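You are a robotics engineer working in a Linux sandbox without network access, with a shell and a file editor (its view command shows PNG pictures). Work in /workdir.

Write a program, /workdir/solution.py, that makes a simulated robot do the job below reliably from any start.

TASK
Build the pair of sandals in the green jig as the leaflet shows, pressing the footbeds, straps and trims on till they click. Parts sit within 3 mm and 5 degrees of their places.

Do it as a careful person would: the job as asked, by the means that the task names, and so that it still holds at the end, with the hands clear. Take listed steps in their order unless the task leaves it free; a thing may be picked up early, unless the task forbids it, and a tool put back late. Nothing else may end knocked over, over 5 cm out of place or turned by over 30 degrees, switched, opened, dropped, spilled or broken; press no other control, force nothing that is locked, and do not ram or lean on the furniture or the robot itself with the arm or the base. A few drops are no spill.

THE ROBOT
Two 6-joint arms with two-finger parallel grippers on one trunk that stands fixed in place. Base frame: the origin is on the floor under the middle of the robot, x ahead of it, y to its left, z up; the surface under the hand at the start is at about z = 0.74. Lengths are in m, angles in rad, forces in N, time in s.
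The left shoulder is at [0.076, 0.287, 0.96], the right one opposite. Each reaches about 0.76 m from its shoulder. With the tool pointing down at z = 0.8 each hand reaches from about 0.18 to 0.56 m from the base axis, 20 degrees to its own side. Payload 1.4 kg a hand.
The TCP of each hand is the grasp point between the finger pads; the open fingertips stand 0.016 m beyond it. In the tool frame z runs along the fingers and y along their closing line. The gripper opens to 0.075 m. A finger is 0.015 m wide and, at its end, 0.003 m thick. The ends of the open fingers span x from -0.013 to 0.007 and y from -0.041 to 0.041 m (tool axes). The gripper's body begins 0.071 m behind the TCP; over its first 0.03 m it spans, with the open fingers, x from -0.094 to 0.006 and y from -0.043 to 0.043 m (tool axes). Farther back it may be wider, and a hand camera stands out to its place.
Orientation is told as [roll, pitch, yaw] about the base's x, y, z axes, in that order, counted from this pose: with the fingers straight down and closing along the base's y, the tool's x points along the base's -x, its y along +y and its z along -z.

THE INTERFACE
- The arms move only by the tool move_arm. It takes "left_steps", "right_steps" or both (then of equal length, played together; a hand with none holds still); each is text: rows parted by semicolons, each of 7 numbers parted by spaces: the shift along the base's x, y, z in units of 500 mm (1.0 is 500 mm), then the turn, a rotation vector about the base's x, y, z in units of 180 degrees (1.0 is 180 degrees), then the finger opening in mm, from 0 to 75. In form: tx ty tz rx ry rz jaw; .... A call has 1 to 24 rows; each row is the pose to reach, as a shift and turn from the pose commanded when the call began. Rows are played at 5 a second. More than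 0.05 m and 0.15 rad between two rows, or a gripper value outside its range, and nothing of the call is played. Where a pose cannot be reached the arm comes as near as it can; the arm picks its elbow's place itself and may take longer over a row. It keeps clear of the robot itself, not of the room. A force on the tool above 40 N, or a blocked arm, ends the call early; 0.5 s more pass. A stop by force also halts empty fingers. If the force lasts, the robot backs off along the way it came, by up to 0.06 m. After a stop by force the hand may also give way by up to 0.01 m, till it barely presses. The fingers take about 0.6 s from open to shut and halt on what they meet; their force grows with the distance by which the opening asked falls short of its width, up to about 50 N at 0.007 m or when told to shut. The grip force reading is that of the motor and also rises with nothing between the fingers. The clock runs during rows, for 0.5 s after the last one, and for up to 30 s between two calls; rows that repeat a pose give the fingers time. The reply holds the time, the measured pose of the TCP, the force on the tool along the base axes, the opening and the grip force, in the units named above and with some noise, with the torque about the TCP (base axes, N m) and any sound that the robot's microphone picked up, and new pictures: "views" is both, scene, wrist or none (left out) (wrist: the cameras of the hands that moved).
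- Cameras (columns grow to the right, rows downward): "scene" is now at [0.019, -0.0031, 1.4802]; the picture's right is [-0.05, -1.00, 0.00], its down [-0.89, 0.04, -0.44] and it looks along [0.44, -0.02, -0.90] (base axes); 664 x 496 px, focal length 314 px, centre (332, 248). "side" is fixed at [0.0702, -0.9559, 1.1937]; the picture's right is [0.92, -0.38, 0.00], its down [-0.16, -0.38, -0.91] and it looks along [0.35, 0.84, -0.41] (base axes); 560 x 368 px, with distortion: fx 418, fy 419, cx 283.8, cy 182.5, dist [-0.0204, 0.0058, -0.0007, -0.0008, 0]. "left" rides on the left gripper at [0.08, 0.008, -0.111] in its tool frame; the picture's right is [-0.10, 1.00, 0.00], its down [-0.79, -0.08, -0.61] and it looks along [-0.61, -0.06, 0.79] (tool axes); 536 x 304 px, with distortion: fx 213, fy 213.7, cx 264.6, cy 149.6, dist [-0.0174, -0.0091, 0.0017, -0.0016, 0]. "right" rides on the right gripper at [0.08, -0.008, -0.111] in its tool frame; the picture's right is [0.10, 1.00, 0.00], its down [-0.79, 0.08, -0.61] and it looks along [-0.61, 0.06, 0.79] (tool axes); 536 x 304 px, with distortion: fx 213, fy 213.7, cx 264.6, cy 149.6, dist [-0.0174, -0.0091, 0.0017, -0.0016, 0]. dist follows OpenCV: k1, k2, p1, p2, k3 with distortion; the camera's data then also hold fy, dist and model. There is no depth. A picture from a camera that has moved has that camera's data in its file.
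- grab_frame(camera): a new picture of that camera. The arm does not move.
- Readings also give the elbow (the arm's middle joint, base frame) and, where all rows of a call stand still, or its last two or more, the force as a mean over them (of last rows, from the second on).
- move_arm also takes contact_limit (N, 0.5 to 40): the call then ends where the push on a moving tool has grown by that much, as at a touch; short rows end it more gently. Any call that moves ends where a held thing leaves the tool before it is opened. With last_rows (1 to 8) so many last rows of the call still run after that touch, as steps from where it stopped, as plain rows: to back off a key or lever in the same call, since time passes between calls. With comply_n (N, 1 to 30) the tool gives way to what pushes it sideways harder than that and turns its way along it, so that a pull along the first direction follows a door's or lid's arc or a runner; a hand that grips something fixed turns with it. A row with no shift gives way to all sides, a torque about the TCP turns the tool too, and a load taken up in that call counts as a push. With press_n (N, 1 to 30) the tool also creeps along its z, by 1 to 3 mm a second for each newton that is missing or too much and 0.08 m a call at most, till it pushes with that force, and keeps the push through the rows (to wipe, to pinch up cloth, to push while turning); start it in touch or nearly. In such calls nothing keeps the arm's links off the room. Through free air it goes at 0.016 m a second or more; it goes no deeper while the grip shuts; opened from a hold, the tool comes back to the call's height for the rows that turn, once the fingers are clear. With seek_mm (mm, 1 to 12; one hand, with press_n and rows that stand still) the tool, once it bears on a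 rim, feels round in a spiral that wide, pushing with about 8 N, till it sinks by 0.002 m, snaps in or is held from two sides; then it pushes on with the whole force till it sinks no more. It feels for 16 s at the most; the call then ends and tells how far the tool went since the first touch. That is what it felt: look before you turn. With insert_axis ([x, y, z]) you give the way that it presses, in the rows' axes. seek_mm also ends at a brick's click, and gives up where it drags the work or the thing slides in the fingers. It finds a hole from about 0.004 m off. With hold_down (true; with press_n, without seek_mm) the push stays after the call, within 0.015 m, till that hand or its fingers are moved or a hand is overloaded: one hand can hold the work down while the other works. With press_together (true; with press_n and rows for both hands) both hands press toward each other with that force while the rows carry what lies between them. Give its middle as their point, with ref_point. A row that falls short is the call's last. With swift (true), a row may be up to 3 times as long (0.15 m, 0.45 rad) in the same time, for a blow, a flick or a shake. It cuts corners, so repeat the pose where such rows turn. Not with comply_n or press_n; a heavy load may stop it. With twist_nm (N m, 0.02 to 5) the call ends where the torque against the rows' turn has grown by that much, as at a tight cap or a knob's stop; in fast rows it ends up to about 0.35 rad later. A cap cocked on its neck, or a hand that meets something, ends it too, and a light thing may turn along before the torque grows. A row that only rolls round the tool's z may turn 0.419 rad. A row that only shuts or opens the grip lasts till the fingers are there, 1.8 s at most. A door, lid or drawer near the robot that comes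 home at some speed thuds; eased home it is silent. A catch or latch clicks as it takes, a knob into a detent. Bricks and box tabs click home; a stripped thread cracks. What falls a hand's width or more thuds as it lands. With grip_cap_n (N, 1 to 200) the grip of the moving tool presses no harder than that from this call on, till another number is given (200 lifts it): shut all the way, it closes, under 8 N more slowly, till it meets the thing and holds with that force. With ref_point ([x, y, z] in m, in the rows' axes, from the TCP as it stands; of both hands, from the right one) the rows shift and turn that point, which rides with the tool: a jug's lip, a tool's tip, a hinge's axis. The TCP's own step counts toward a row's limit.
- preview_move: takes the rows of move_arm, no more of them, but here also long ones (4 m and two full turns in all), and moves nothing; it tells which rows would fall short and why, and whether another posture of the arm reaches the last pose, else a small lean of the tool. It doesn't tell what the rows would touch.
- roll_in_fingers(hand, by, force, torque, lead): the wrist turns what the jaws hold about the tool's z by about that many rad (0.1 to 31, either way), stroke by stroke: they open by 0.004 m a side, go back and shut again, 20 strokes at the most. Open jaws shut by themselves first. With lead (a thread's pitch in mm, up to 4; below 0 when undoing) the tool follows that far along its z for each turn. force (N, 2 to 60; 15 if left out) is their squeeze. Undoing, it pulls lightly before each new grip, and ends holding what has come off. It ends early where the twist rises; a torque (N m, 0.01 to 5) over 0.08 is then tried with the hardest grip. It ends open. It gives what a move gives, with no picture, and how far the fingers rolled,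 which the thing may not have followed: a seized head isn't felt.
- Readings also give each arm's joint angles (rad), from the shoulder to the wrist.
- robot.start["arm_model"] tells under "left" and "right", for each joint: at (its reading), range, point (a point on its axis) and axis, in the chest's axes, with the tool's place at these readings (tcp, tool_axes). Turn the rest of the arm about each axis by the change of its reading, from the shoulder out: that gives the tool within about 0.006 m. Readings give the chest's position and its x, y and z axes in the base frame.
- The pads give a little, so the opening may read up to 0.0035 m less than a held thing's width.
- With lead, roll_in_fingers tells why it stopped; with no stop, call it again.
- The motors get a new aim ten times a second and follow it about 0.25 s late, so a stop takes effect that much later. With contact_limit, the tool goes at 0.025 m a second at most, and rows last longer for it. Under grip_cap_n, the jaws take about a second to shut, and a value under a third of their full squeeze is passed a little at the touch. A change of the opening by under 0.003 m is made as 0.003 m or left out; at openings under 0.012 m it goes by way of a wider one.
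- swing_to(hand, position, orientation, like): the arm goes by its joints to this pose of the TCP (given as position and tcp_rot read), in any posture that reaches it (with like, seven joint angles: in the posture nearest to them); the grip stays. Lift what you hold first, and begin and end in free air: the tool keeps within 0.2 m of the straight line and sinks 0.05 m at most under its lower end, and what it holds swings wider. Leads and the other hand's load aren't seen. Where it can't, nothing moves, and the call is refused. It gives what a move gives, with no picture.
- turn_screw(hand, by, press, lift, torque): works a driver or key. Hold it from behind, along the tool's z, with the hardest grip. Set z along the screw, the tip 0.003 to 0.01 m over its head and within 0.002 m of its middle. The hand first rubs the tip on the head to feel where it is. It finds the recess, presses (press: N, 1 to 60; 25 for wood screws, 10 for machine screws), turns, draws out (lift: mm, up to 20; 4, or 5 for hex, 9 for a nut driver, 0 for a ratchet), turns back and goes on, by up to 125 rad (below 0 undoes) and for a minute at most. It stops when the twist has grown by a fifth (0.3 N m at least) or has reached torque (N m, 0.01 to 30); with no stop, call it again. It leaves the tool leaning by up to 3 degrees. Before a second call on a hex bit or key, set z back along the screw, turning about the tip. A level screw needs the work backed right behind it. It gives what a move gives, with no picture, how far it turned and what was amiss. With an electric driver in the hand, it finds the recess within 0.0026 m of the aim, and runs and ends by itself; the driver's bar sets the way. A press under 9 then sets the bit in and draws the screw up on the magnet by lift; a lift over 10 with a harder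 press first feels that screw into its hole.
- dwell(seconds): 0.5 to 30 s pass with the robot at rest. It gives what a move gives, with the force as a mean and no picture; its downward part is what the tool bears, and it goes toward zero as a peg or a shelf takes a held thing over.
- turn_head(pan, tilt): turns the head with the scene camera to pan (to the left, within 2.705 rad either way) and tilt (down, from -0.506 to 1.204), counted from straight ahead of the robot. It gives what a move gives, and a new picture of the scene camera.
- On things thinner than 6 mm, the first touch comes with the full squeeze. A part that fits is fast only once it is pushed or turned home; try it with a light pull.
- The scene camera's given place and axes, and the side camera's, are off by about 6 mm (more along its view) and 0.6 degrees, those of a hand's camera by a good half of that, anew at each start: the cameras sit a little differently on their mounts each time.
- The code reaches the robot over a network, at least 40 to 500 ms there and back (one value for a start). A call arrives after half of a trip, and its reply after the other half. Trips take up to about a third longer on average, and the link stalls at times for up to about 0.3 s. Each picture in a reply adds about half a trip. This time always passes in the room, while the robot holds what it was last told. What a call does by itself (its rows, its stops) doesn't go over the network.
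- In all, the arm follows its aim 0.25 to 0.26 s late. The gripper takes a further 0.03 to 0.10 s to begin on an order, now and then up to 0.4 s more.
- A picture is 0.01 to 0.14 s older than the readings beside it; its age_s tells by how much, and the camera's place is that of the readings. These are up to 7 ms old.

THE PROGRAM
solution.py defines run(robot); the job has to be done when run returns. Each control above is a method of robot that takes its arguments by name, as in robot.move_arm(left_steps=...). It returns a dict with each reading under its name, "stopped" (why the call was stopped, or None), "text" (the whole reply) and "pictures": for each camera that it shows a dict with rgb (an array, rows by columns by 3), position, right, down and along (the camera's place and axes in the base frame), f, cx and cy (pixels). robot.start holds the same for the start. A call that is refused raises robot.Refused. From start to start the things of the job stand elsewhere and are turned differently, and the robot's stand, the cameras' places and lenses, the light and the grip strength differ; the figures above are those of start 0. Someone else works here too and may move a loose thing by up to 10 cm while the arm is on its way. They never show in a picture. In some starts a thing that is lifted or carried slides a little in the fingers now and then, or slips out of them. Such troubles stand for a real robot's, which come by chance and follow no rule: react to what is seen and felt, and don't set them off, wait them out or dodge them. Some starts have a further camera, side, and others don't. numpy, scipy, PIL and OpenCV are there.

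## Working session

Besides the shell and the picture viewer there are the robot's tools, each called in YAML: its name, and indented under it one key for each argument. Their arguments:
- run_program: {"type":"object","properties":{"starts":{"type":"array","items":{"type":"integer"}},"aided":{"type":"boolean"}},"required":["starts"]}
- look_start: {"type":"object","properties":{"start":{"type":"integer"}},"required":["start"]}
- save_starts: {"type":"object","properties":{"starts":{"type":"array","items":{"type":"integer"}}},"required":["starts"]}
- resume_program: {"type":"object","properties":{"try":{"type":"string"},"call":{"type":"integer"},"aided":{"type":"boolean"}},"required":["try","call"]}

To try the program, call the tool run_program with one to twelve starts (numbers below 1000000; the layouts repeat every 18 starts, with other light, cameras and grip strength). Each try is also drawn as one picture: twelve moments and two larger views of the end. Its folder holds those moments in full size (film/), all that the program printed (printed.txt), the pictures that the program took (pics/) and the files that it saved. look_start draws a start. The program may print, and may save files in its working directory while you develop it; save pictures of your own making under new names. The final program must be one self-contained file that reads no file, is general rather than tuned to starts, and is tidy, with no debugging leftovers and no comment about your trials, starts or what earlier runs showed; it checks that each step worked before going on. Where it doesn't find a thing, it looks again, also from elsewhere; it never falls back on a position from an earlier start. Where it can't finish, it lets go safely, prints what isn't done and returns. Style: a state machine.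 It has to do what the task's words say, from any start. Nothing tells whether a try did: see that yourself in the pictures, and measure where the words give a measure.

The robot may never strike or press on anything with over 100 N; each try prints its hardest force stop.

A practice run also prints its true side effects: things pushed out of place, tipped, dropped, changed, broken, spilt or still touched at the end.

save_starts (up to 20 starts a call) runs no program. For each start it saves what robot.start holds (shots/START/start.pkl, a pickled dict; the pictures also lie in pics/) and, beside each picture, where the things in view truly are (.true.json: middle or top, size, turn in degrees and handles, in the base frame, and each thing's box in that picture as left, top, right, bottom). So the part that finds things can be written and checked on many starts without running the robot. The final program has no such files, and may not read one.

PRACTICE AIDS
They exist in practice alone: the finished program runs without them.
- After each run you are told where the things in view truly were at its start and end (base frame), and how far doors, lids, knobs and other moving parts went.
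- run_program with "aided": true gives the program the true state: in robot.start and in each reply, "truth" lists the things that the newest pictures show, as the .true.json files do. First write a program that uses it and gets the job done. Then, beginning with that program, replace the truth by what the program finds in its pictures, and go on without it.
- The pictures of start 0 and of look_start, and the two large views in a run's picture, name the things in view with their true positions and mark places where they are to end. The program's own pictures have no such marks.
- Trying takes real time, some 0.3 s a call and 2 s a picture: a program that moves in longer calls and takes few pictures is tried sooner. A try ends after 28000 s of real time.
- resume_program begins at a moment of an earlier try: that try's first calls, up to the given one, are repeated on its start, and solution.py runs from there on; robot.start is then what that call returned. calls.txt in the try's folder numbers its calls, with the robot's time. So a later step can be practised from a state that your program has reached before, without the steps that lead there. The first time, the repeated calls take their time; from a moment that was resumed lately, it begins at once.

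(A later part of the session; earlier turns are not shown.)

```bash
cd /workdir && cat src/j_world.py
```

```text
# ---------------------------------------------------------------- what is known of the bench

STOCK = {(kind, side): 1 for kind in SOLE_HEIGHTS for side in SIDES} | {(kind, 1): 2 for kind in (*STRAPS, *TRIMS)}
CLEAR = dict.fromkeys(KINDS, 0.5) | dict.fromkeys(TRIMS, 0.35)


class Hold:
    """A part in a hand, with its pose in the tool's frame as it was taken and as it was last seen."""

    def __init__(self, arm, part, grasp, relative):
        self.arm, self.kind, self.shape, self.grasp = arm, part.kind, part.shape, grasp
        self.taken = self.relative = relative
        self.slid, self.misses = False, []

    @property
    def pose(self):
        return self.arm.tool @ self.relative

    @property
    def body(self):
        return self.shape, self.pose

    @property
    def sight(self):
        """The direction from the part to the hand's camera, in the part's frame."""
        way = (invert(self.taken) @ self.arm.mount)[:3, 3]
        return way / norm(way)

    @property
    def firm(self):
        return max(self.grasp.width - 8 * MM, 0.6 * MM) < self.arm.opening < self.grasp.width + 6 * MM

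    @property
    def spent(self):
        """Whether the part had better be set down and taken anew."""
        return len(self.misses) >= 6 or self.slid and self.kind in TRIMS

    def best_aim(self):
        """Where the part most likely goes in, given where it has not; its distance from the camera is least sure."""
        points = np.moveaxis(np.mgrid[-24:25, -24:25], 0, -1) * 0.25 * MM
        doubt = (0.8 ** 2 * np.eye(2) + 1.6 ** 2 * np.outer(self.sight[:2], self.sight[:2])) * MM ** 2
        chance = np.exp(-(points @ np.linalg.inv(doubt) * points).sum(-1) / 2)
        for tool in self.misses:
            chance *= 1 - 0.85 * np.exp(-(norm(points - (tool @ self.relative)[:2, 3]) / (1.3 * MM)) ** 4)
        return points.reshape(-1, 2)[ndimage.gaussian_filter(chance, 3).argmax()]

    def missed(self, tool):
        """Notes the tool's pose, told from the part's place; a trim that stands on its post shows its distance."""
        self.misses.append(tool)
        too_high = (tool @ self.relative)[2, 3] - POST * MM
        if self.kind in TRIMS and abs(too_high) < 3 * MM:
            step = np.clip(too_high / self.sight[2] / (1 + len(self.misses)), -3 * MM, 3 * MM)
            self.taken = self.relative = self.relative @ shift(*-step * self.sight)

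    def find(self, picture, others=()):
        """Finds the part between the fingers; a trim is too small to show its tilt, and tells its distance only slowly."""
        bodies, others, frame = [(self.shape, SAME)], self.arm.fingers + list(others), self.arm.tool @ self.taken
        doubt = wide = reframe(invert(self.taken)) @ spread((2, 0.7, 2), (1.5, 4, 2))
        if self.kind in TRIMS:
            doubt = spread(1.5, 0.3)
            doubt[:3] -= (0.85 if self.misses else 0.1) * np.outer(self.sight, self.sight) @ doubt[:3]
        found = fit([picture], bodies, frame, doubt, others, shaded=True)
        if found.support < (0.55 if self.kind in TRIMS else 0.65):
            other = hunt(picture, bodies, frame, 3 * wide, 0.7, others, 12, shaded=True)
            if other.support > found.support + 0.15:
                found, self.taken, self.slid = other, invert(self.arm.tool) @ other.pose, True
        if found.support > CLEAR[self.kind]:
            self.relative = invert(self.arm.tool) @ found.pose
            self.taken = self.relative if self.kind in TRIMS else self.taken
        return found.support > CLEAR[self.kind]


class Workplace:
    """The jig, the parts that lie loose, and those that are built in."""

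    def __init__(self, arms, picture, jig):
        self.calibration = Calibration(list(arms.values()), jig)
        self.loose, self.built = [], {side: [] for side in SIDES}
        self.outsoles = {side: shift(y=side * SANDAL_SPACING * MM) for side in SIDES}
        self.map_bench(picture)

    def map_bench(self, picture):
        self.bench = Bench(picture)
        self.bench.explain(JIG, self.jig)

    @property
    def jig(self):
        return self.calibration.jig

    def place_of(self, kind, side):
        return self.jig @ self.outsoles[side] @ seat(kind)

    def sandal(self, side, kinds=None):
        """The parts of a sandal, in the frame of its outsole."""
        return [(shape_of(kind, side), seat(kind)) for kind in kinds or self.built[side]]

    def work(self, frame=SAME, kinds=None, sides=SIDES):
        """The jig with what is built on it."""
        return [(JIG, frame)] + [(shape, frame @ self.outsoles[side] @ placement)
                                 for side in sides for shape, placement in self.sandal(side, kinds)]

    def terrain(self, without=(), kinds=None):
        loose = [part.body for part in self.loose if part not in without]
        return Terrain(self.bench.ground, self.work(self.jig, kinds) + loose)

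    def on_jig(self, part):
        return (abs(apply(invert(self.jig), part.centre)[:2]) < (0.135, 0.125)).all()

    def forget(self, part):
        self.loose = [other for other in self.loose if other is not part]

    def due(self, kind, side):
        """How many such parts are still to be built in."""
        return sum(kind not in self.built[one] for one in ([side] if kind in SOLE_HEIGHTS else SIDES))

    def sides_for(self, part):
        """The sandals that a part may go to; of two like parts, the one more to the left goes to the left."""
        sides = [side for side in ([part.side] if part.kind in SOLE_HEIGHTS else SIDES) if part.kind not in self.built[side]]
        twins = [other for other in self.loose if other.identity == part.identity and other is not part]
        return [1 if part.centre[1] > twins[0].centre[1] else -1] if twins and len(sides) == 2 else sides

    def missing(self):
        return [identity for identity in STOCK
                if sum(part.identity == identity for part in self.loose) < self.due(*identity)]

    def review(self, picture, part):
        """A known part as a picture shows it: found again, gone (None), or unchanged where it can't tell."""
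        eye = picture.pose[:3, 3]
        nearer = [other.body for other in self.loose if norm(other.centre - eye) < norm(part.centre - eye)]
        view = picture.without(nearer if self.on_jig(part) else nearer + self.work(self.jig)[1:])
        shown = view.shows(part.points).mean()
        if shown < 0.4 or view.grain(part.centre) > max(1.1 * part.grain, 1.3 * MM):
            return part
        if self.on_jig(part):
            found = hunt(view, [(part.shape, SAME)], part.pose, spread(2, 3), 0.6, self.work(self.jig), 6)
            return Part(*part.identity, found.pose, 1, view.grain(part.centre)) if found.support > 0.4 else part
        again = examine(view, part, 5)
        if again.score > -0.06 or again.support > 0.7:
            return again
        return part if again.score > -0.15 or again.support > 0.55 or shown < 0.8 else None

    def observe(self, picture, centres, wanted=None):
        """Checks the known loose parts, looks for others around these points, and returns those that it saw."""
        before, due = self.loose, [identity for identity in STOCK if self.due(*identity)]
        known = list(filter(None, [self.review(picture, part) for part in before]))
        found = [part for part in find_parts(picture, wanted or due, centres) if not self.on_jig(part)]
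        unsure = [part for part in known if part in before
                  and any(part.identity == new.identity and part.overlaps(new) and new.grain < 1.3 * part.grain for new in found)]
        merged = distinct([part for part in found + known if part not in unsure])
        self.loose = [part for identity in due
                      for part in [part for part in merged if part.identity == identity][:self.due(*identity)]]
        for part in self.loose:
            self.bench.explain(*part.body)
        return [part for part in self.loose if part not in before]

    def locate(self, arm, picture, others=()):
        """Sets a hand's pose right by how its camera sees the jig; returns whether it did."""
        calibration, arm.local = self.calibration, SAME
        picture.pose = arm.tool @ arm.mount
        before = arm.fingers + [(shape, arm.tool @ relative) for shape, relative in others]
        if sum(sighting[0] is arm for sighting in calibration.sightings) < 2:
            found = hunt(picture, self.work(), self.jig, calibration.doubt(arm) * 1.5, 0.7, before)
        else:
            found = fit([picture], self.work(), self.jig, calibration.doubt(arm) * 3, before, count=700)
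        if found.support < 0.5 or found.length < 100:
            return False
        seen = invert(arm.tool) @ found.pose
        calibration.add(arm, picture, found)
        arm.local = self.jig @ invert(seen) @ invert(arm.tool)
        picture.pose = arm.tool @ arm.mount
        return True

    def find_sandal(self, picture, side, others):
        """Follows the little play that a sandal has between the jig's pins."""
        found = fit([picture], self.sandal(side), self.jig @ self.outsoles[side], spread((1.2, 0.6, 0.01), (0.01, 0.01, 0.4)),
                    self.work(self.jig, sides=[-side]) + others, count=500)
        if found.support > 0.5:
            self.outsoles[side] = invert(self.jig) @ found.pose


class Pilot:
    """Takes the hands through free space."""

    def __init__(self, rig):
        self.rig, self.terrain, self.hold = rig, Terrain(np.full(Terrain.SIZE, TABLE, np.float32), []), None
        self.random = np.random.default_rng(0)
        self.parked = set()

    def shortfall(self, arm, postures):
        """By how much each posture lacks a wide berth."""
        balls, lacks = arm.balls(postures), [0.015 - berth(arm.side, postures, arm.jaw or arm.opening)]
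        other = self.rig.arms[-arm.side]
        near = other.balls(other.joints)
        if self.hold:
            load = carry(self.hold.relative, skin(self.hold.shape, 20 * MM))
            if self.hold.arm is arm:
                load = carry(arm.base @ chain(arm.side, postures + arm.errors[0])[0], load)
                balls = np.concatenate([balls, load], -2)
                lacks.append(0.015 - stand_gap(load, 0.06))
            else:
                near = np.vstack([near, carry(other.tool, load)])
        if other.side in self.parked:
            near = near[:10]
        return np.maximum(np.max([*lacks, 0.025 - gaps(balls, near), -self.terrain.clearance(balls, 0.014, 0.025)], 0), 0)

    def best_path(self, arm, paths):
        paths = np.array(paths)
        paths[:, 1:-1] = np.clip(paths[:, 1:-1], np.maximum(LOWEST + 0.05, (-9, -9, STRAIGHT_ELBOW + 0.45, -9, -9, -9)),
                                 HIGHEST - 0.05)
        costs = []
        for path in paths:
            lengths = norm(np.diff(path, axis=0) * (1, 1, 1, 0.5, 0.5, 0.3))
            postures = np.vstack([np.linspace(a, b, int(length / 0.04) + 2) for a, b, length in zip(path, path[1:], lengths)])
            lack = self.shortfall(arm, postures)
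            costs.append((lengths.sum() + 100 * lack.max() + 10 * lack.sum(), lack.max() - max(lack[0], lack[-1])))
        best = np.argmin(np.array(costs)[:, 0])
        return paths[best], costs[best][1]

    def travel(self, arm, tool):
        arm.local = SAME
        ends, goal = np.array([arm.tool, tool]), arm.joints_for(tool)
        paths = []
        for rise, least in itertools.product((0, 0.03, 0.07, 0.12, 0.18), (0, 0.25)):
            raised = ends.copy()
            raised[:, 0, 3] = np.where(abs(ends[:, 1, 3]) < STAND[1, 1], np.maximum(ends[:, 0, 3], least), ends[:, 0, 3])
            raised[:, 2, 3] = np.maximum(ends[:, 2, 3], ends[:, 2, 3].min() + rise)
            first, last = map(arm.joints_for, raised)
            paths.append(np.array([arm.joints, first, (first + last) / 2, last, goal]))
        path, lack = self.best_path(arm, paths)
        for width in (0.4, 0.25, 0.15):
            if lack > 2 * MM:
                detours = self.random.normal(size=(40, 5, 6)) * width * np.array([0, 0.25, 1, 0.25, 0])[:, None]
                path, lack = self.best_path(arm, [path, *paths, *(path + detours)])
        self.parked.discard(arm.side)
        self.rig.sweep(arm, [arm.aim_for(posture) for posture in path[1:]])
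        self.rig.arrive(arm)

    def park(self, arm):
        if arm.side not in self.parked:
            self.travel(arm, PARKED[arm.side])
            self.parked.add(arm.side)

    def outlooks(self, arm, points, spare, count=1500):
        """Free poses of a hand over the bench, and which of the points its camera has close in view from each."""
        low, high = (-1.2, 0.18, 0.86, -1.8, -0.45, -0.35), (1.2, 0.5, 1.05, 1.8, 0.8, 0.35)
        tools = np.array([shift(*LINKS[0, :2] * (1, arm.side)) @ turn(z=azimuth) @ shift(radius, 0, height) @ turn(z=yaw)
                          @ turn(roll, -tilt) @ DOWNWARD
                          for azimuth, radius, height, yaw, tilt, roll in self.random.uniform(low, high, (count, 6))])
        tools = tools[Space(self.rig.arms, self.terrain).cost(arm, tools, WIDEST, spare=spare) < 2.5]
        view, shown = copy.copy(arm.view), []
        for tool in tools:
            view.pose = tool @ arm.mount
            shown.append(view.shows(points, 12) & (norm(points - view.pose[:3, 3]) < 0.36))
        return tools, np.array(shown).reshape(len(tools), len(points))
```

```bash
cd /workdir && sed -n 1,420p src/k_states.py
```

```text
# ---------------------------------------------------------------- the job

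ENTRIES = {"outsole": 5, "cork": 26, "footbed": 6} | dict.fromkeys(STRAPS, TAB) | dict.fromkeys(TRIMS, POST)
SNAPPING = KINDS[2:]
LEANING, PUSHES = 6, (11, 16, 22, 28, 34)


class Assembly:
    """The state machine. Each state is a method that acts, checks, and returns the next state."""

    PATIENCE = 12

    def __init__(self, robot):
        self.rig = Rig(robot)
        self.pilot, self.arms = Pilot(self.rig), self.rig.arms
        self.place = self.spots = self.unseen = self.arm = self.part = self.side = self.pick = self.step = None
        self.early, self.taboos, self.aim = False, [], np.zeros(2)
        self.setbacks = self.looks = self.pushes = self.snaps = 0

    def run(self):
        state = self.survey
        while state:
            try:
                state = state()
            except (Trouble, self.rig.robot.Refused) as trouble:
                print(f"Setback: {trouble}")
                self.setbacks += 1
                state = None if state == self.finish else self.finish if self.setbacks > self.PATIENCE else self.recover
        self.report()

    @property
    def hold(self):
        return self.pilot.hold

    @property
    def goal(self):
        return self.place.place_of(self.part.kind, self.side)

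    @property
    def snapped(self):
        return self.rig.snaps > self.snaps

    def space(self, without, finished=False):
        """The room for the hands as it is, or as it will be once the straps stand on the sandals."""
        return Space(self.arms, self.place.terrain(without, (*SOLE_HEIGHTS, *STRAPS) if finished else None), self.taboos)

    def planner(self, grasps=None):
        part = self.part
        held = [self.hold.grasp._replace(tool=invert(self.hold.relative), cost=np.inf)] if self.hold else []
        return Planner(self.space([part], self.early), self.place.bench, part, self.goal,
                       grasps or grasps_of(*part.identity) + held)

    def travel(self, arm, tool):
        """Moves one hand far; the other one makes room unless it holds the part."""
        self.pilot.terrain = self.place.terrain()
        if not (self.hold and self.hold.arm is not arm):
            self.pilot.park(self.arms[-arm.side])
        self.pilot.travel(arm, tool)

    def venture(self, arm, tool, height=HOVER):
        """Travels to above a pose; should the step fail there, the next plan prefers another pose."""
        self.taboos.append((arm.side, tool))
        self.travel(arm, hovering(tool, height))

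    # -- getting to know the bench

    def survey(self):
        for arm in self.arms.values():
            arm.find_fingers(self.rig.look(arm))
            self.pilot.park(arm)
        for pan, tilt in ((0.0, 1.0), (0.1, 0.9), (-0.1, 1.1)):
            picture = Picture(self.rig.call("turn_head", pan=pan, tilt=tilt)["pictures"]["scene"])
            jig = find_jig(picture)
            if jig is not None:
                self.place = Workplace(self.arms, picture, jig)
                self.place.observe(picture, tiles(picture))
                return self.calibrate
        raise Trouble("the jig is not to be seen")

    def calibrate(self):
        """Each hand looks at the jig from the postures that tell the most about its arm's errors."""
        calibration = self.place.calibration
        for arm in self.arms.values():
            for view in range(10):
                done = sum(sighting[0] is arm for sighting in calibration.sightings)
                if done == 6:
                    break
                self.pilot.terrain = self.place.terrain()
                marks = apply(self.place.jig, level(circle(0.11, corners=16), 0))
                tools, shown = self.pilot.outlooks(arm, marks, 0.02 if done else 0.045)
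                best = np.argsort(-shown.sum(1))[:40 if done else 1]
                self.travel(arm, max(tools[best], key=lambda tool: calibration.gain(arm, arm.rough_joints(tool))))
                self.place.locate(arm, self.rig.look(arm))
            else:
                raise Trouble(f"the {arm.name} camera does not find the jig")
        self.place.loose = []
        self.place.map_bench(self.overview())
        self.widen_search()
        return self.search

    def overview(self):
        """Parks the arms, and looks over the whole bench with the head."""
        for arm in self.arms.values():
            self.pilot.park(arm)
        picture = Picture(self.rig.robot.grab_frame(camera="scene")["pictures"]["scene"])
        doubt = reframe(invert(self.place.jig) @ picture.pose) @ spread((5, 5, 8), 0.5)
        found = hunt(picture, self.place.work(), self.place.jig, doubt, 0.6, tries=10)
        if found.support > 0.4:
            picture.pose = self.place.jig @ invert(found.pose) @ picture.pose
        self.place.observe(picture, tiles(picture))
        return picture

    def widen_search(self, lost=None):
        """Weighs each spot of the bench by how likely an unseen part lies there."""
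        self.spots = Terrain.grid()[64:300:8, 100:620:8].reshape(-1, 3)
        x, y = apply(invert(self.place.jig), self.spots)[:, :2].T
        self.unseen = np.where((abs(y) < 0.62) & (x > -0.27) & (x < 0.2), np.where(x < -0.03, 1, 0.2), 0)
        self.unseen[(abs(x) < 0.13) & (abs(y) < 0.12)] = 0
        self.unseen *= np.where(abs(y) < 0.45, 1, 0.3)
        if lost is not None:
            self.unseen = self.unseen * 0.1 + np.exp(-(norm(self.spots - lost) / 0.1) ** 2)
        self.looks = 0

    def search(self):
        """Looks with the hands' cameras where nothing has been seen closely, till all parts are known."""
        if not self.place.missing() or self.looks >= 12:
            return self.choose
        self.looks += 1
        self.pilot.terrain = self.place.terrain()
        options = []
        for arm in self.arms.values():
            tools, shown = self.pilot.outlooks(arm, self.spots, 0.03)
            gains = shown @ self.unseen * (1 if arm.side in self.pilot.parked else 1.5)
            options.append((gains.max(), arm, tools[gains.argmax()], shown[gains.argmax()]))
        _, arm, tool, shown = max(options, key=lambda option: option[0])
        arm.jaw = WIDEST
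        self.travel(arm, tool)
        picture = self.rig.look(arm).without(arm.fingers)
        self.place.observe(picture, tiles(picture), self.place.missing())
        self.unseen[shown] *= 0.1
        return self.search

    # -- fetching a part

    def choose(self):
        """Takes the next step of the leaflet, with the part and the sandal that are easiest."""
        kinds = [kind for kind in KINDS if any(kind not in built for built in self.place.built.values())]
        if not kinds:
            return self.finish
        for self.part, self.side, self.early, way in self.options(kinds[0]):
            self.pick = way(self.planner())
            if self.pick:
                self.arm = self.pick.arm
                return self.approach
        self.overview()
        self.widen_search()
        raise Trouble(f"no {kinds[0]} is found within reach")

    def options(self, kind):
        """What may be done next, the most pressing first: part, sandal, whether it is too early, and the way to plan."""
        due = [(part, side) for part in self.place.loose if part.kind == kind or {part.kind, kind} <= set(TRIMS)
               for side in self.place.sides_for(part)]
        due.sort(key=lambda option: (not self.place.on_jig(option[0]), KINDS.index(option[0].kind),
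                                     option[0] is not self.part, option[1] != getattr(self.arm, "side", 1)))
        if kind not in TRIMS:
            later = self.space(self.place.loose, finished=True)
            for part in self.place.loose:
                if part.kind in TRIMS and not np.isfinite(later.takings(part.pose, grasps_of(*part.identity))).any():
                    yield part, self.place.sides_for(part)[0], True, lambda plan: plan.early_pick(self.space([plan.part]))
        yield from ((part, side, False, Planner.best_pick) for part, side in due)
        yield from ((part, side, False, Planner.best_drag) for part, side in due if kind in ("cork", "footbed", *TRIMS))

    def approach(self):
        """Hovers over the part, and makes sure that it lies there as thought."""
        arm, expected, grasp = self.arm, self.part, self.pick.grasp
        arm.jaw = grasp.opening
        self.venture(arm, expected.pose @ grasp.tool)
        picture = self.rig.look(arm).without(arm.fingers)
        found = [part for part in self.place.observe(picture, expected.centre[None, :2])
                 if part.identity == expected.identity and part.overlaps(expected)]
        if not found:
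            self.lose(expected.centre)
            self.place.observe(picture, tiles(picture), [expected.identity])
            raise Trouble(f"the {expected.kind} is not where it was seen")
        self.part = found[0]
        change = misfit(expected.kind, expected.pose, self.part.pose)
        if norm(change[:3]) > 0.008 or norm(change[3:]) > 6 * DEG:
            self.taboos.pop()
            return self.choose
        self.part.pose = expected.pose @ from_vector(change)
        small = self.part.kind in TRIMS and not self.place.on_jig(self.part)
        return self.drag if self.pick.slide else self.take_trim if small else self.take

    def lose(self, where):
        self.place.forget(self.part)
        self.pilot.hold = None
        self.widen_search(where)

    def drag(self):
        """Draws a part nearer with the fingertips on its top."""
        arm, tool = self.arm, self.part.pose @ self.pick.grasp.tool
        self.rig.steer(arm, hovering(tool, 6 * MM), 3 * MM, 3 * MM)
        self.rig.stroke(arm, tool, np.linspace(0, self.pick.slide, 20), LEANING)
        way = offset(tool, arm.tool)
        self.rig.glide(arm, hovering(arm.tool), 0.015)
        self.part.pose = shift(*way[:2]) @ self.part.pose
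        self.setbacks += 1
        return self.choose

    def take(self):
        arm, part, grasp = self.arm, self.part, self.pick.grasp
        self.rig.steer(arm, hovering(part.pose @ grasp.tool, 0.018), across=2 * MM, upright=4 * MM)
        lying = self.find_lying(part.pose, (2, 2, 1), (0.5, 0.5, 2))
        self.rig.glide(arm, lying @ grasp.tool, 0.006, free=False)
        self.rig.nudge(arm, lying @ grasp.tool)
        self.close(arm, grasp, lying)
        return self.lift

    def take_trim(self):
        """A trim's distance from the camera is best known while it still lies on the bench."""
        arm, part, grasp = self.arm, self.part, self.pick.grasp
        self.rig.steer(arm, hovering(part.pose @ grasp.tool, 0.014), across=2 * MM, upright=4 * MM)
        lying = self.find_lying(part.pose, (3, 3, 0.1), (0.1, 0.1, 3))
        self.rig.glide(arm, lying @ grasp.tool, 0.004, free=False)
        self.rig.nudge(arm, lying @ grasp.tool)
        self.close(arm, grasp, lying)
        squared = part.kind == "buckle" and not grasp.fitting_cost
        yaw = heading(arm.tool @ invert(grasp.tool) if squared else lying)
        lying = self.find_lying(shift(*self.hold.pose[:2, 3], TABLE) @ turn(z=yaw), (1.5, 1.5, 0.1), (0.1, 0.1, 0.5 if squared else 2))
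        self.hold.taken = self.hold.relative = invert(arm.tool) @ lying
        return self.lift

    def find_lying(self, placement, shifts, turns):
        """The part's pose, as the hand sees it from close by."""
        found = fit([self.rig.look(self.arm)], [(self.part.shape, SAME)], placement, upright_spread(placement, shifts, turns),
                    self.arm.fingers + self.place.work(self.place.jig), shaded=True)
        return found.pose if found.support > CLEAR[self.part.kind] else placement

    def close(self, arm, grasp, placement):
        """Shuts the fingers on the part, gently at first, as they draw it to their middle."""
        relative = invert(arm.tool) @ placement
        for opening, force in ((grasp.width + 4 * MM, 10), (0, 10), (0, 200)):
            try:
                self.rig.grip(arm, opening, force)
            except Trouble:
                self.rig.take_stock(arm)
        self.place.forget(self.part)
        self.pilot.hold = Hold(arm, self.part, grasp, shift(y=-(relative @ grasp.tool)[1, 3]) @ relative)

    def lift(self):
        """Lifts the part; one that lies partly under the robot's stand is drawn out on the way."""
        hold = self.hold
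        half, full = hovering(hold.arm.tool, HOVER / 2), hovering(hold.arm.tool)
        x, y, _ = apply(half @ hold.relative, hold.shape.points).T
        out = shift(max(STAND[1, 0] + 0.015 - x[abs(y) < STAND[1, 1] + 0.015].min(initial=1), 0))
        self.rig.glide(hold.arm, [half, out @ half, out @ full], 0.015)
        return self.inspect

    def inspect(self):
        """Finds how the part sits in the fingers, and plans the way on from there."""
        hold = self.hold
        if not hold.firm or not hold.find(self.rig.look(hold.arm)):
            self.put_aside()
            raise Trouble(f"the {hold.kind} is not held as it should be")
        self.step = self.planner().next_step(hold.arm.side, self.early or hold.spent)
        if self.step is None:
            self.put_aside()
            raise Trouble(f"there is no way to go on with the {hold.kind}")
        self.pushes, self.snaps = 0, self.rig.snaps
        return {"fit": self.bring, "rest": self.rest, "pass": self.hand_over}[self.step.action]

    def put_aside(self):
        """Sets whatever is between the fingers down on a bare spot, and lets go."""
        arm, hold = self.hold.arm, self.hold
        tool = self.planner().last_resort(arm, hold.pose) if arm.opening > 0.6 * MM else None
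        if tool is not None:
            self.travel(arm, hovering(tool))
            self.rig.glide(arm, tool, 0.01, free=False)
        self.lose(hold.pose[:3, 3])
        self.let_go(arm, hold.grasp.opening)

    def let_go(self, arm, opening):
        self.rig.grip(arm, opening)
        self.pilot.hold = None
        self.rig.glide(arm, hovering(arm.tool), 0.01)

    # -- changing the grasp

    def rest(self):
        hold, spot = self.hold, self.step.pose
        self.venture(hold.arm, spot @ invert(hold.relative))
        hold.find(self.rig.look(hold.arm))
        self.rig.glide(hold.arm, hovering(spot @ invert(hold.relative), 0.01))
        self.rig.glide(hold.arm, shift(z=-3 * MM) @ spot @ invert(hold.relative), 0.005, free=False)
        self.let_go(hold.arm, hold.grasp.opening)
        self.part = Part(self.part.kind, self.part.side, spot, self.part.score, 2 * MM)
        self.place.loose.append(self.part)
        return self.choose

    def hand_over(self):
        hold, grasp = self.hold, self.step.grasp
        giver, taker = hold.arm, self.arms[-hold.arm.side]
        self.venture(giver, self.step.pose @ invert(hold.relative), 0)
        hold.find(self.rig.look(giver))
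        taker.jaw = grasp.opening
        self.venture(taker, hold.pose @ grasp.tool @ shift(z=-HOVER), 0)
        offered = [(hold.shape, SAME), *fingers(invert(hold.relative), giver.opening)]
        seen = hunt(self.rig.look(taker), offered, hold.pose, spread(4, 2), 0.6, taker.fingers, 10)
        if seen.support < 0.3:
            raise Trouble(f"the {taker.name} hand does not see the {self.part.kind} in the other one")
        self.rig.steer(taker, seen.pose @ grasp.tool @ shift(z=-0.025), 2 * MM, 3 * MM)
        seen = fit([self.rig.look(taker)], offered, seen.pose, spread(1.5, 1), taker.fingers, shaded=True)
        self.rig.steer(taker, seen.pose @ grasp.tool, 1.5 * MM, 1.5 * MM, pace=0.008)
        self.close(taker, grasp, seen.pose)
        self.arm = taker
        if not self.hold.firm:
            self.pilot.hold = hold
            self.rig.grip(taker, grasp.opening)
            self.rig.glide(taker, taker.tool @ shift(z=-HOVER), 0.01)
            raise Trouble(f"the {taker.name} hand has missed the {self.part.kind}")
        self.rig.grip(giver, hold.grasp.opening)
        self.rig.glide(giver, giver.tool @ shift(z=-HOVER), 0.012)
        self.pilot.park(giver)
        return self.inspect

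    # -- building it in

    @property
    def target(self):
        """The part's place, turned as the plan has it."""
        return min(self.goal @ symmetries(self.part.kind), key=lambda place: abs(place - self.step.pose)[:3, :3].sum())

    def over(self, height):
        """The tool's pose that holds the part this many mm over the point aimed at."""
        return self.target @ shift(*self.aim, height * MM) @ invert(self.hold.relative)

    def measure(self):
        """Finds hand, sandal and held part in one picture; returns how the part stands to its place."""
        hold = self.hold
        picture = self.rig.look(hold.arm)
        self.place.locate(hold.arm, picture, [(hold.shape, hold.relative)])
        if self.place.built[self.side]:
            self.place.find_sandal(picture, self.side, [hold.body, *hold.arm.fingers])
        hold.find(picture, self.place.work(self.place.jig))
        return invert(self.target) @ hold.pose

    def bring(self):
        arm, entry = self.hold.arm, ENTRIES[self.part.kind]
        self.aim = self.hold.best_aim()
        self.venture(arm, self.over(0), (entry + 35) * MM)
        self.rig.steer(arm, self.over(entry + 14), 3 * MM, 4 * MM)
        self.measure()
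        return self.align

    def align(self):
        hold, entry = self.hold, ENTRIES[self.part.kind]
        self.rig.steer(hold.arm, self.over(entry + 7), 1.5 * MM, 2.5 * MM)
        self.measure()
        if hold.spent or not hold.firm:
            self.rig.glide(hold.arm, self.over(entry + 35))
            raise Trouble(f"the {hold.kind} does not go into its place in this grasp")
        self.rig.steer(hold.arm, self.over(entry + 3), 0.8 * MM, 2 * MM)
        return self.insert

    def insert(self):
        """Lets the part straight down; where it stands on a rim, a light push may still slip it in."""
        hold, entry = self.hold, ENTRIES[self.part.kind]
        self.rig.glide(hold.arm, self.over(min(entry - 6, 0.6 * entry)), 0.002, free=False)
        if (invert(self.target) @ hold.pose)[2, 3] > (entry - 4) * MM:
            self.rig.bear_down(hold.arm, self.over(0), 4)
        if not self.entered():
            return self.withdraw
        if hold.kind in SNAPPING:
            return self.press
        self.rig.glide(hold.arm, self.over(-4), 0.004, free=False)
        return self.release

    def entered(self):
        """Whether the held part has gone in, with all of its underside."""
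        if self.snapped:
            return True
        standing, points = self.measure(), self.hold.shape.points
        highest = apply(standing, points[points[:, 2] < 0.5 * MM])[:, 2].max()
        entry = ENTRIES[self.part.kind]
        return norm(standing[:2, 3]) < 5 * MM and highest < max(0.75 * entry, entry - 4) * MM

    def withdraw(self):
        hold = self.hold
        hold.missed(invert(self.target) @ hold.arm.tool)
        self.rig.glide(hold.arm, self.over(ENTRIES[hold.kind] + 10), 0.005, free=False)
        self.aim = hold.best_aim()
        return self.align

    def push_home(self, arm, tool):
        """Pushes in short strokes, harder each time, till the part snaps in, the hand slips or the arm can do no more."""
        try:
            self.rig.bear_down(arm, tool, LEANING)
            start = arm.tool
            for force in PUSHES:
                if not self.snapped and norm(offset(start, arm.tool)[:3]) < 6 * MM:
                    self.rig.bear_down(arm, tool, force, LEANING)
            self.rig.bear_down(arm, tool, 1)
        except Trouble:
            self.rig.take_stock(arm)

    def press(self):
        self.push_home(self.hold.arm, self.over(0))
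        return self.release if self.entered() else self.withdraw

    def release(self):
        hold = self.hold
        self.part = Part(*self.part.identity, hold.pose, 1, 1 * MM)
        self.place.loose.append(self.part)
        self.let_go(hold.arm, hold.grasp.loosened)
        return self.verify

    def find_in_place(self):
        """Finds the part that has been let go on its sandal; returns whether it did."""
```

```bash
cd /workdir && sed -n 421,900p src/k_states.py
```

```text
        arm, part = self.arm, self.part
        picture = self.rig.look(arm)
        self.place.locate(arm, picture, [(part.shape, invert(arm.tool) @ self.goal)])
        found = hunt(picture, [(part.shape, SAME)], self.goal, spread(2, 2), 0.7,
                     arm.fingers + self.place.work(self.place.jig), 8, shaded=True)
        part.pose = found.pose
        return found.support > CLEAR[part.kind]

    def verify(self):
        """Looks whether the part sits in its place; one that has not snapped in is pushed again."""
        part, seen = self.part, self.find_in_place()
        miss = misfit(part.kind, self.goal, part.pose)
        beside = norm(miss[:2]) > (5 if part.kind == "cork" else 2.5) * MM
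        if not self.snapped and (not seen or beside or miss[2] > 4 * MM or norm(miss[3:5]) > 4 * DEG):
            if not seen:
                self.lose(part.centre)
            raise Trouble(f"the {part.kind} does not sit in its place")
        if part.kind in SNAPPING and not self.snapped:
            return self.push
        if part.kind == "outsole":
            self.place.outsoles[self.side] = self.place.outsoles[self.side] @ from_vector(miss * (1, 1, 0, 0, 0, 1))
        self.place.forget(part)
        self.place.built[self.side].append(part.kind)
        self.setbacks, self.taboos = 0, []
        return self.search

    def push(self):
        """Pushes a part home with the fingertips, in the posture in which an arm is strongest."""
        pick = self.planner(touches_of(*self.part.identity)).best_push()
        self.pushes += 1
        if not pick or self.pushes > 2:
            raise Trouble(f"the {self.part.kind} has not snapped in")
        self.arm = arm = pick.arm
        arm.jaw = pick.grasp.opening
        self.venture(arm, self.goal @ pick.grasp.tool)
        self.rig.steer(arm, shift(z=0.018) @ self.goal @ pick.grasp.tool, 2 * MM, 3 * MM)
        tool = (self.part.pose if self.find_in_place() else self.goal) @ pick.grasp.tool
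        self.rig.steer(arm, shift(z=5 * MM) @ tool, 0.8 * MM, 2.5 * MM)
        self.rig.glide(arm, shift(z=-5 * MM) @ tool, 0.003, free=False)
        self.push_home(arm, tool)
        self.let_go(arm, arm.jaw)
        return self.verify

    # -- trouble, and the end

    def recover(self):
        for arm in self.arms.values():
            if arm.adrift:
                self.rig.take_stock(arm)
                self.rig.glide(arm, shift(z=0.03) @ arm.tool, 0.01, free=False)
        if self.place is None:
            return self.survey
        if self.unseen is None:
            return self.calibrate
        return self.inspect if self.hold else self.search

    def finish(self):
        if self.hold:
            self.put_aside()
        if self.place:
            self.pilot.terrain = self.place.terrain()
        for arm in self.arms.values():
            self.pilot.park(arm)

    def report(self):
        left = [f"{NAMES[side]} {kind}" for kind in KINDS for side in SIDES
                if not self.place or kind not in self.place.built[side]]
        print("Not built in: " + ", ".join(left) if left else "Both sandals are built.")


def run(robot):
    Assembly(robot).run()
```

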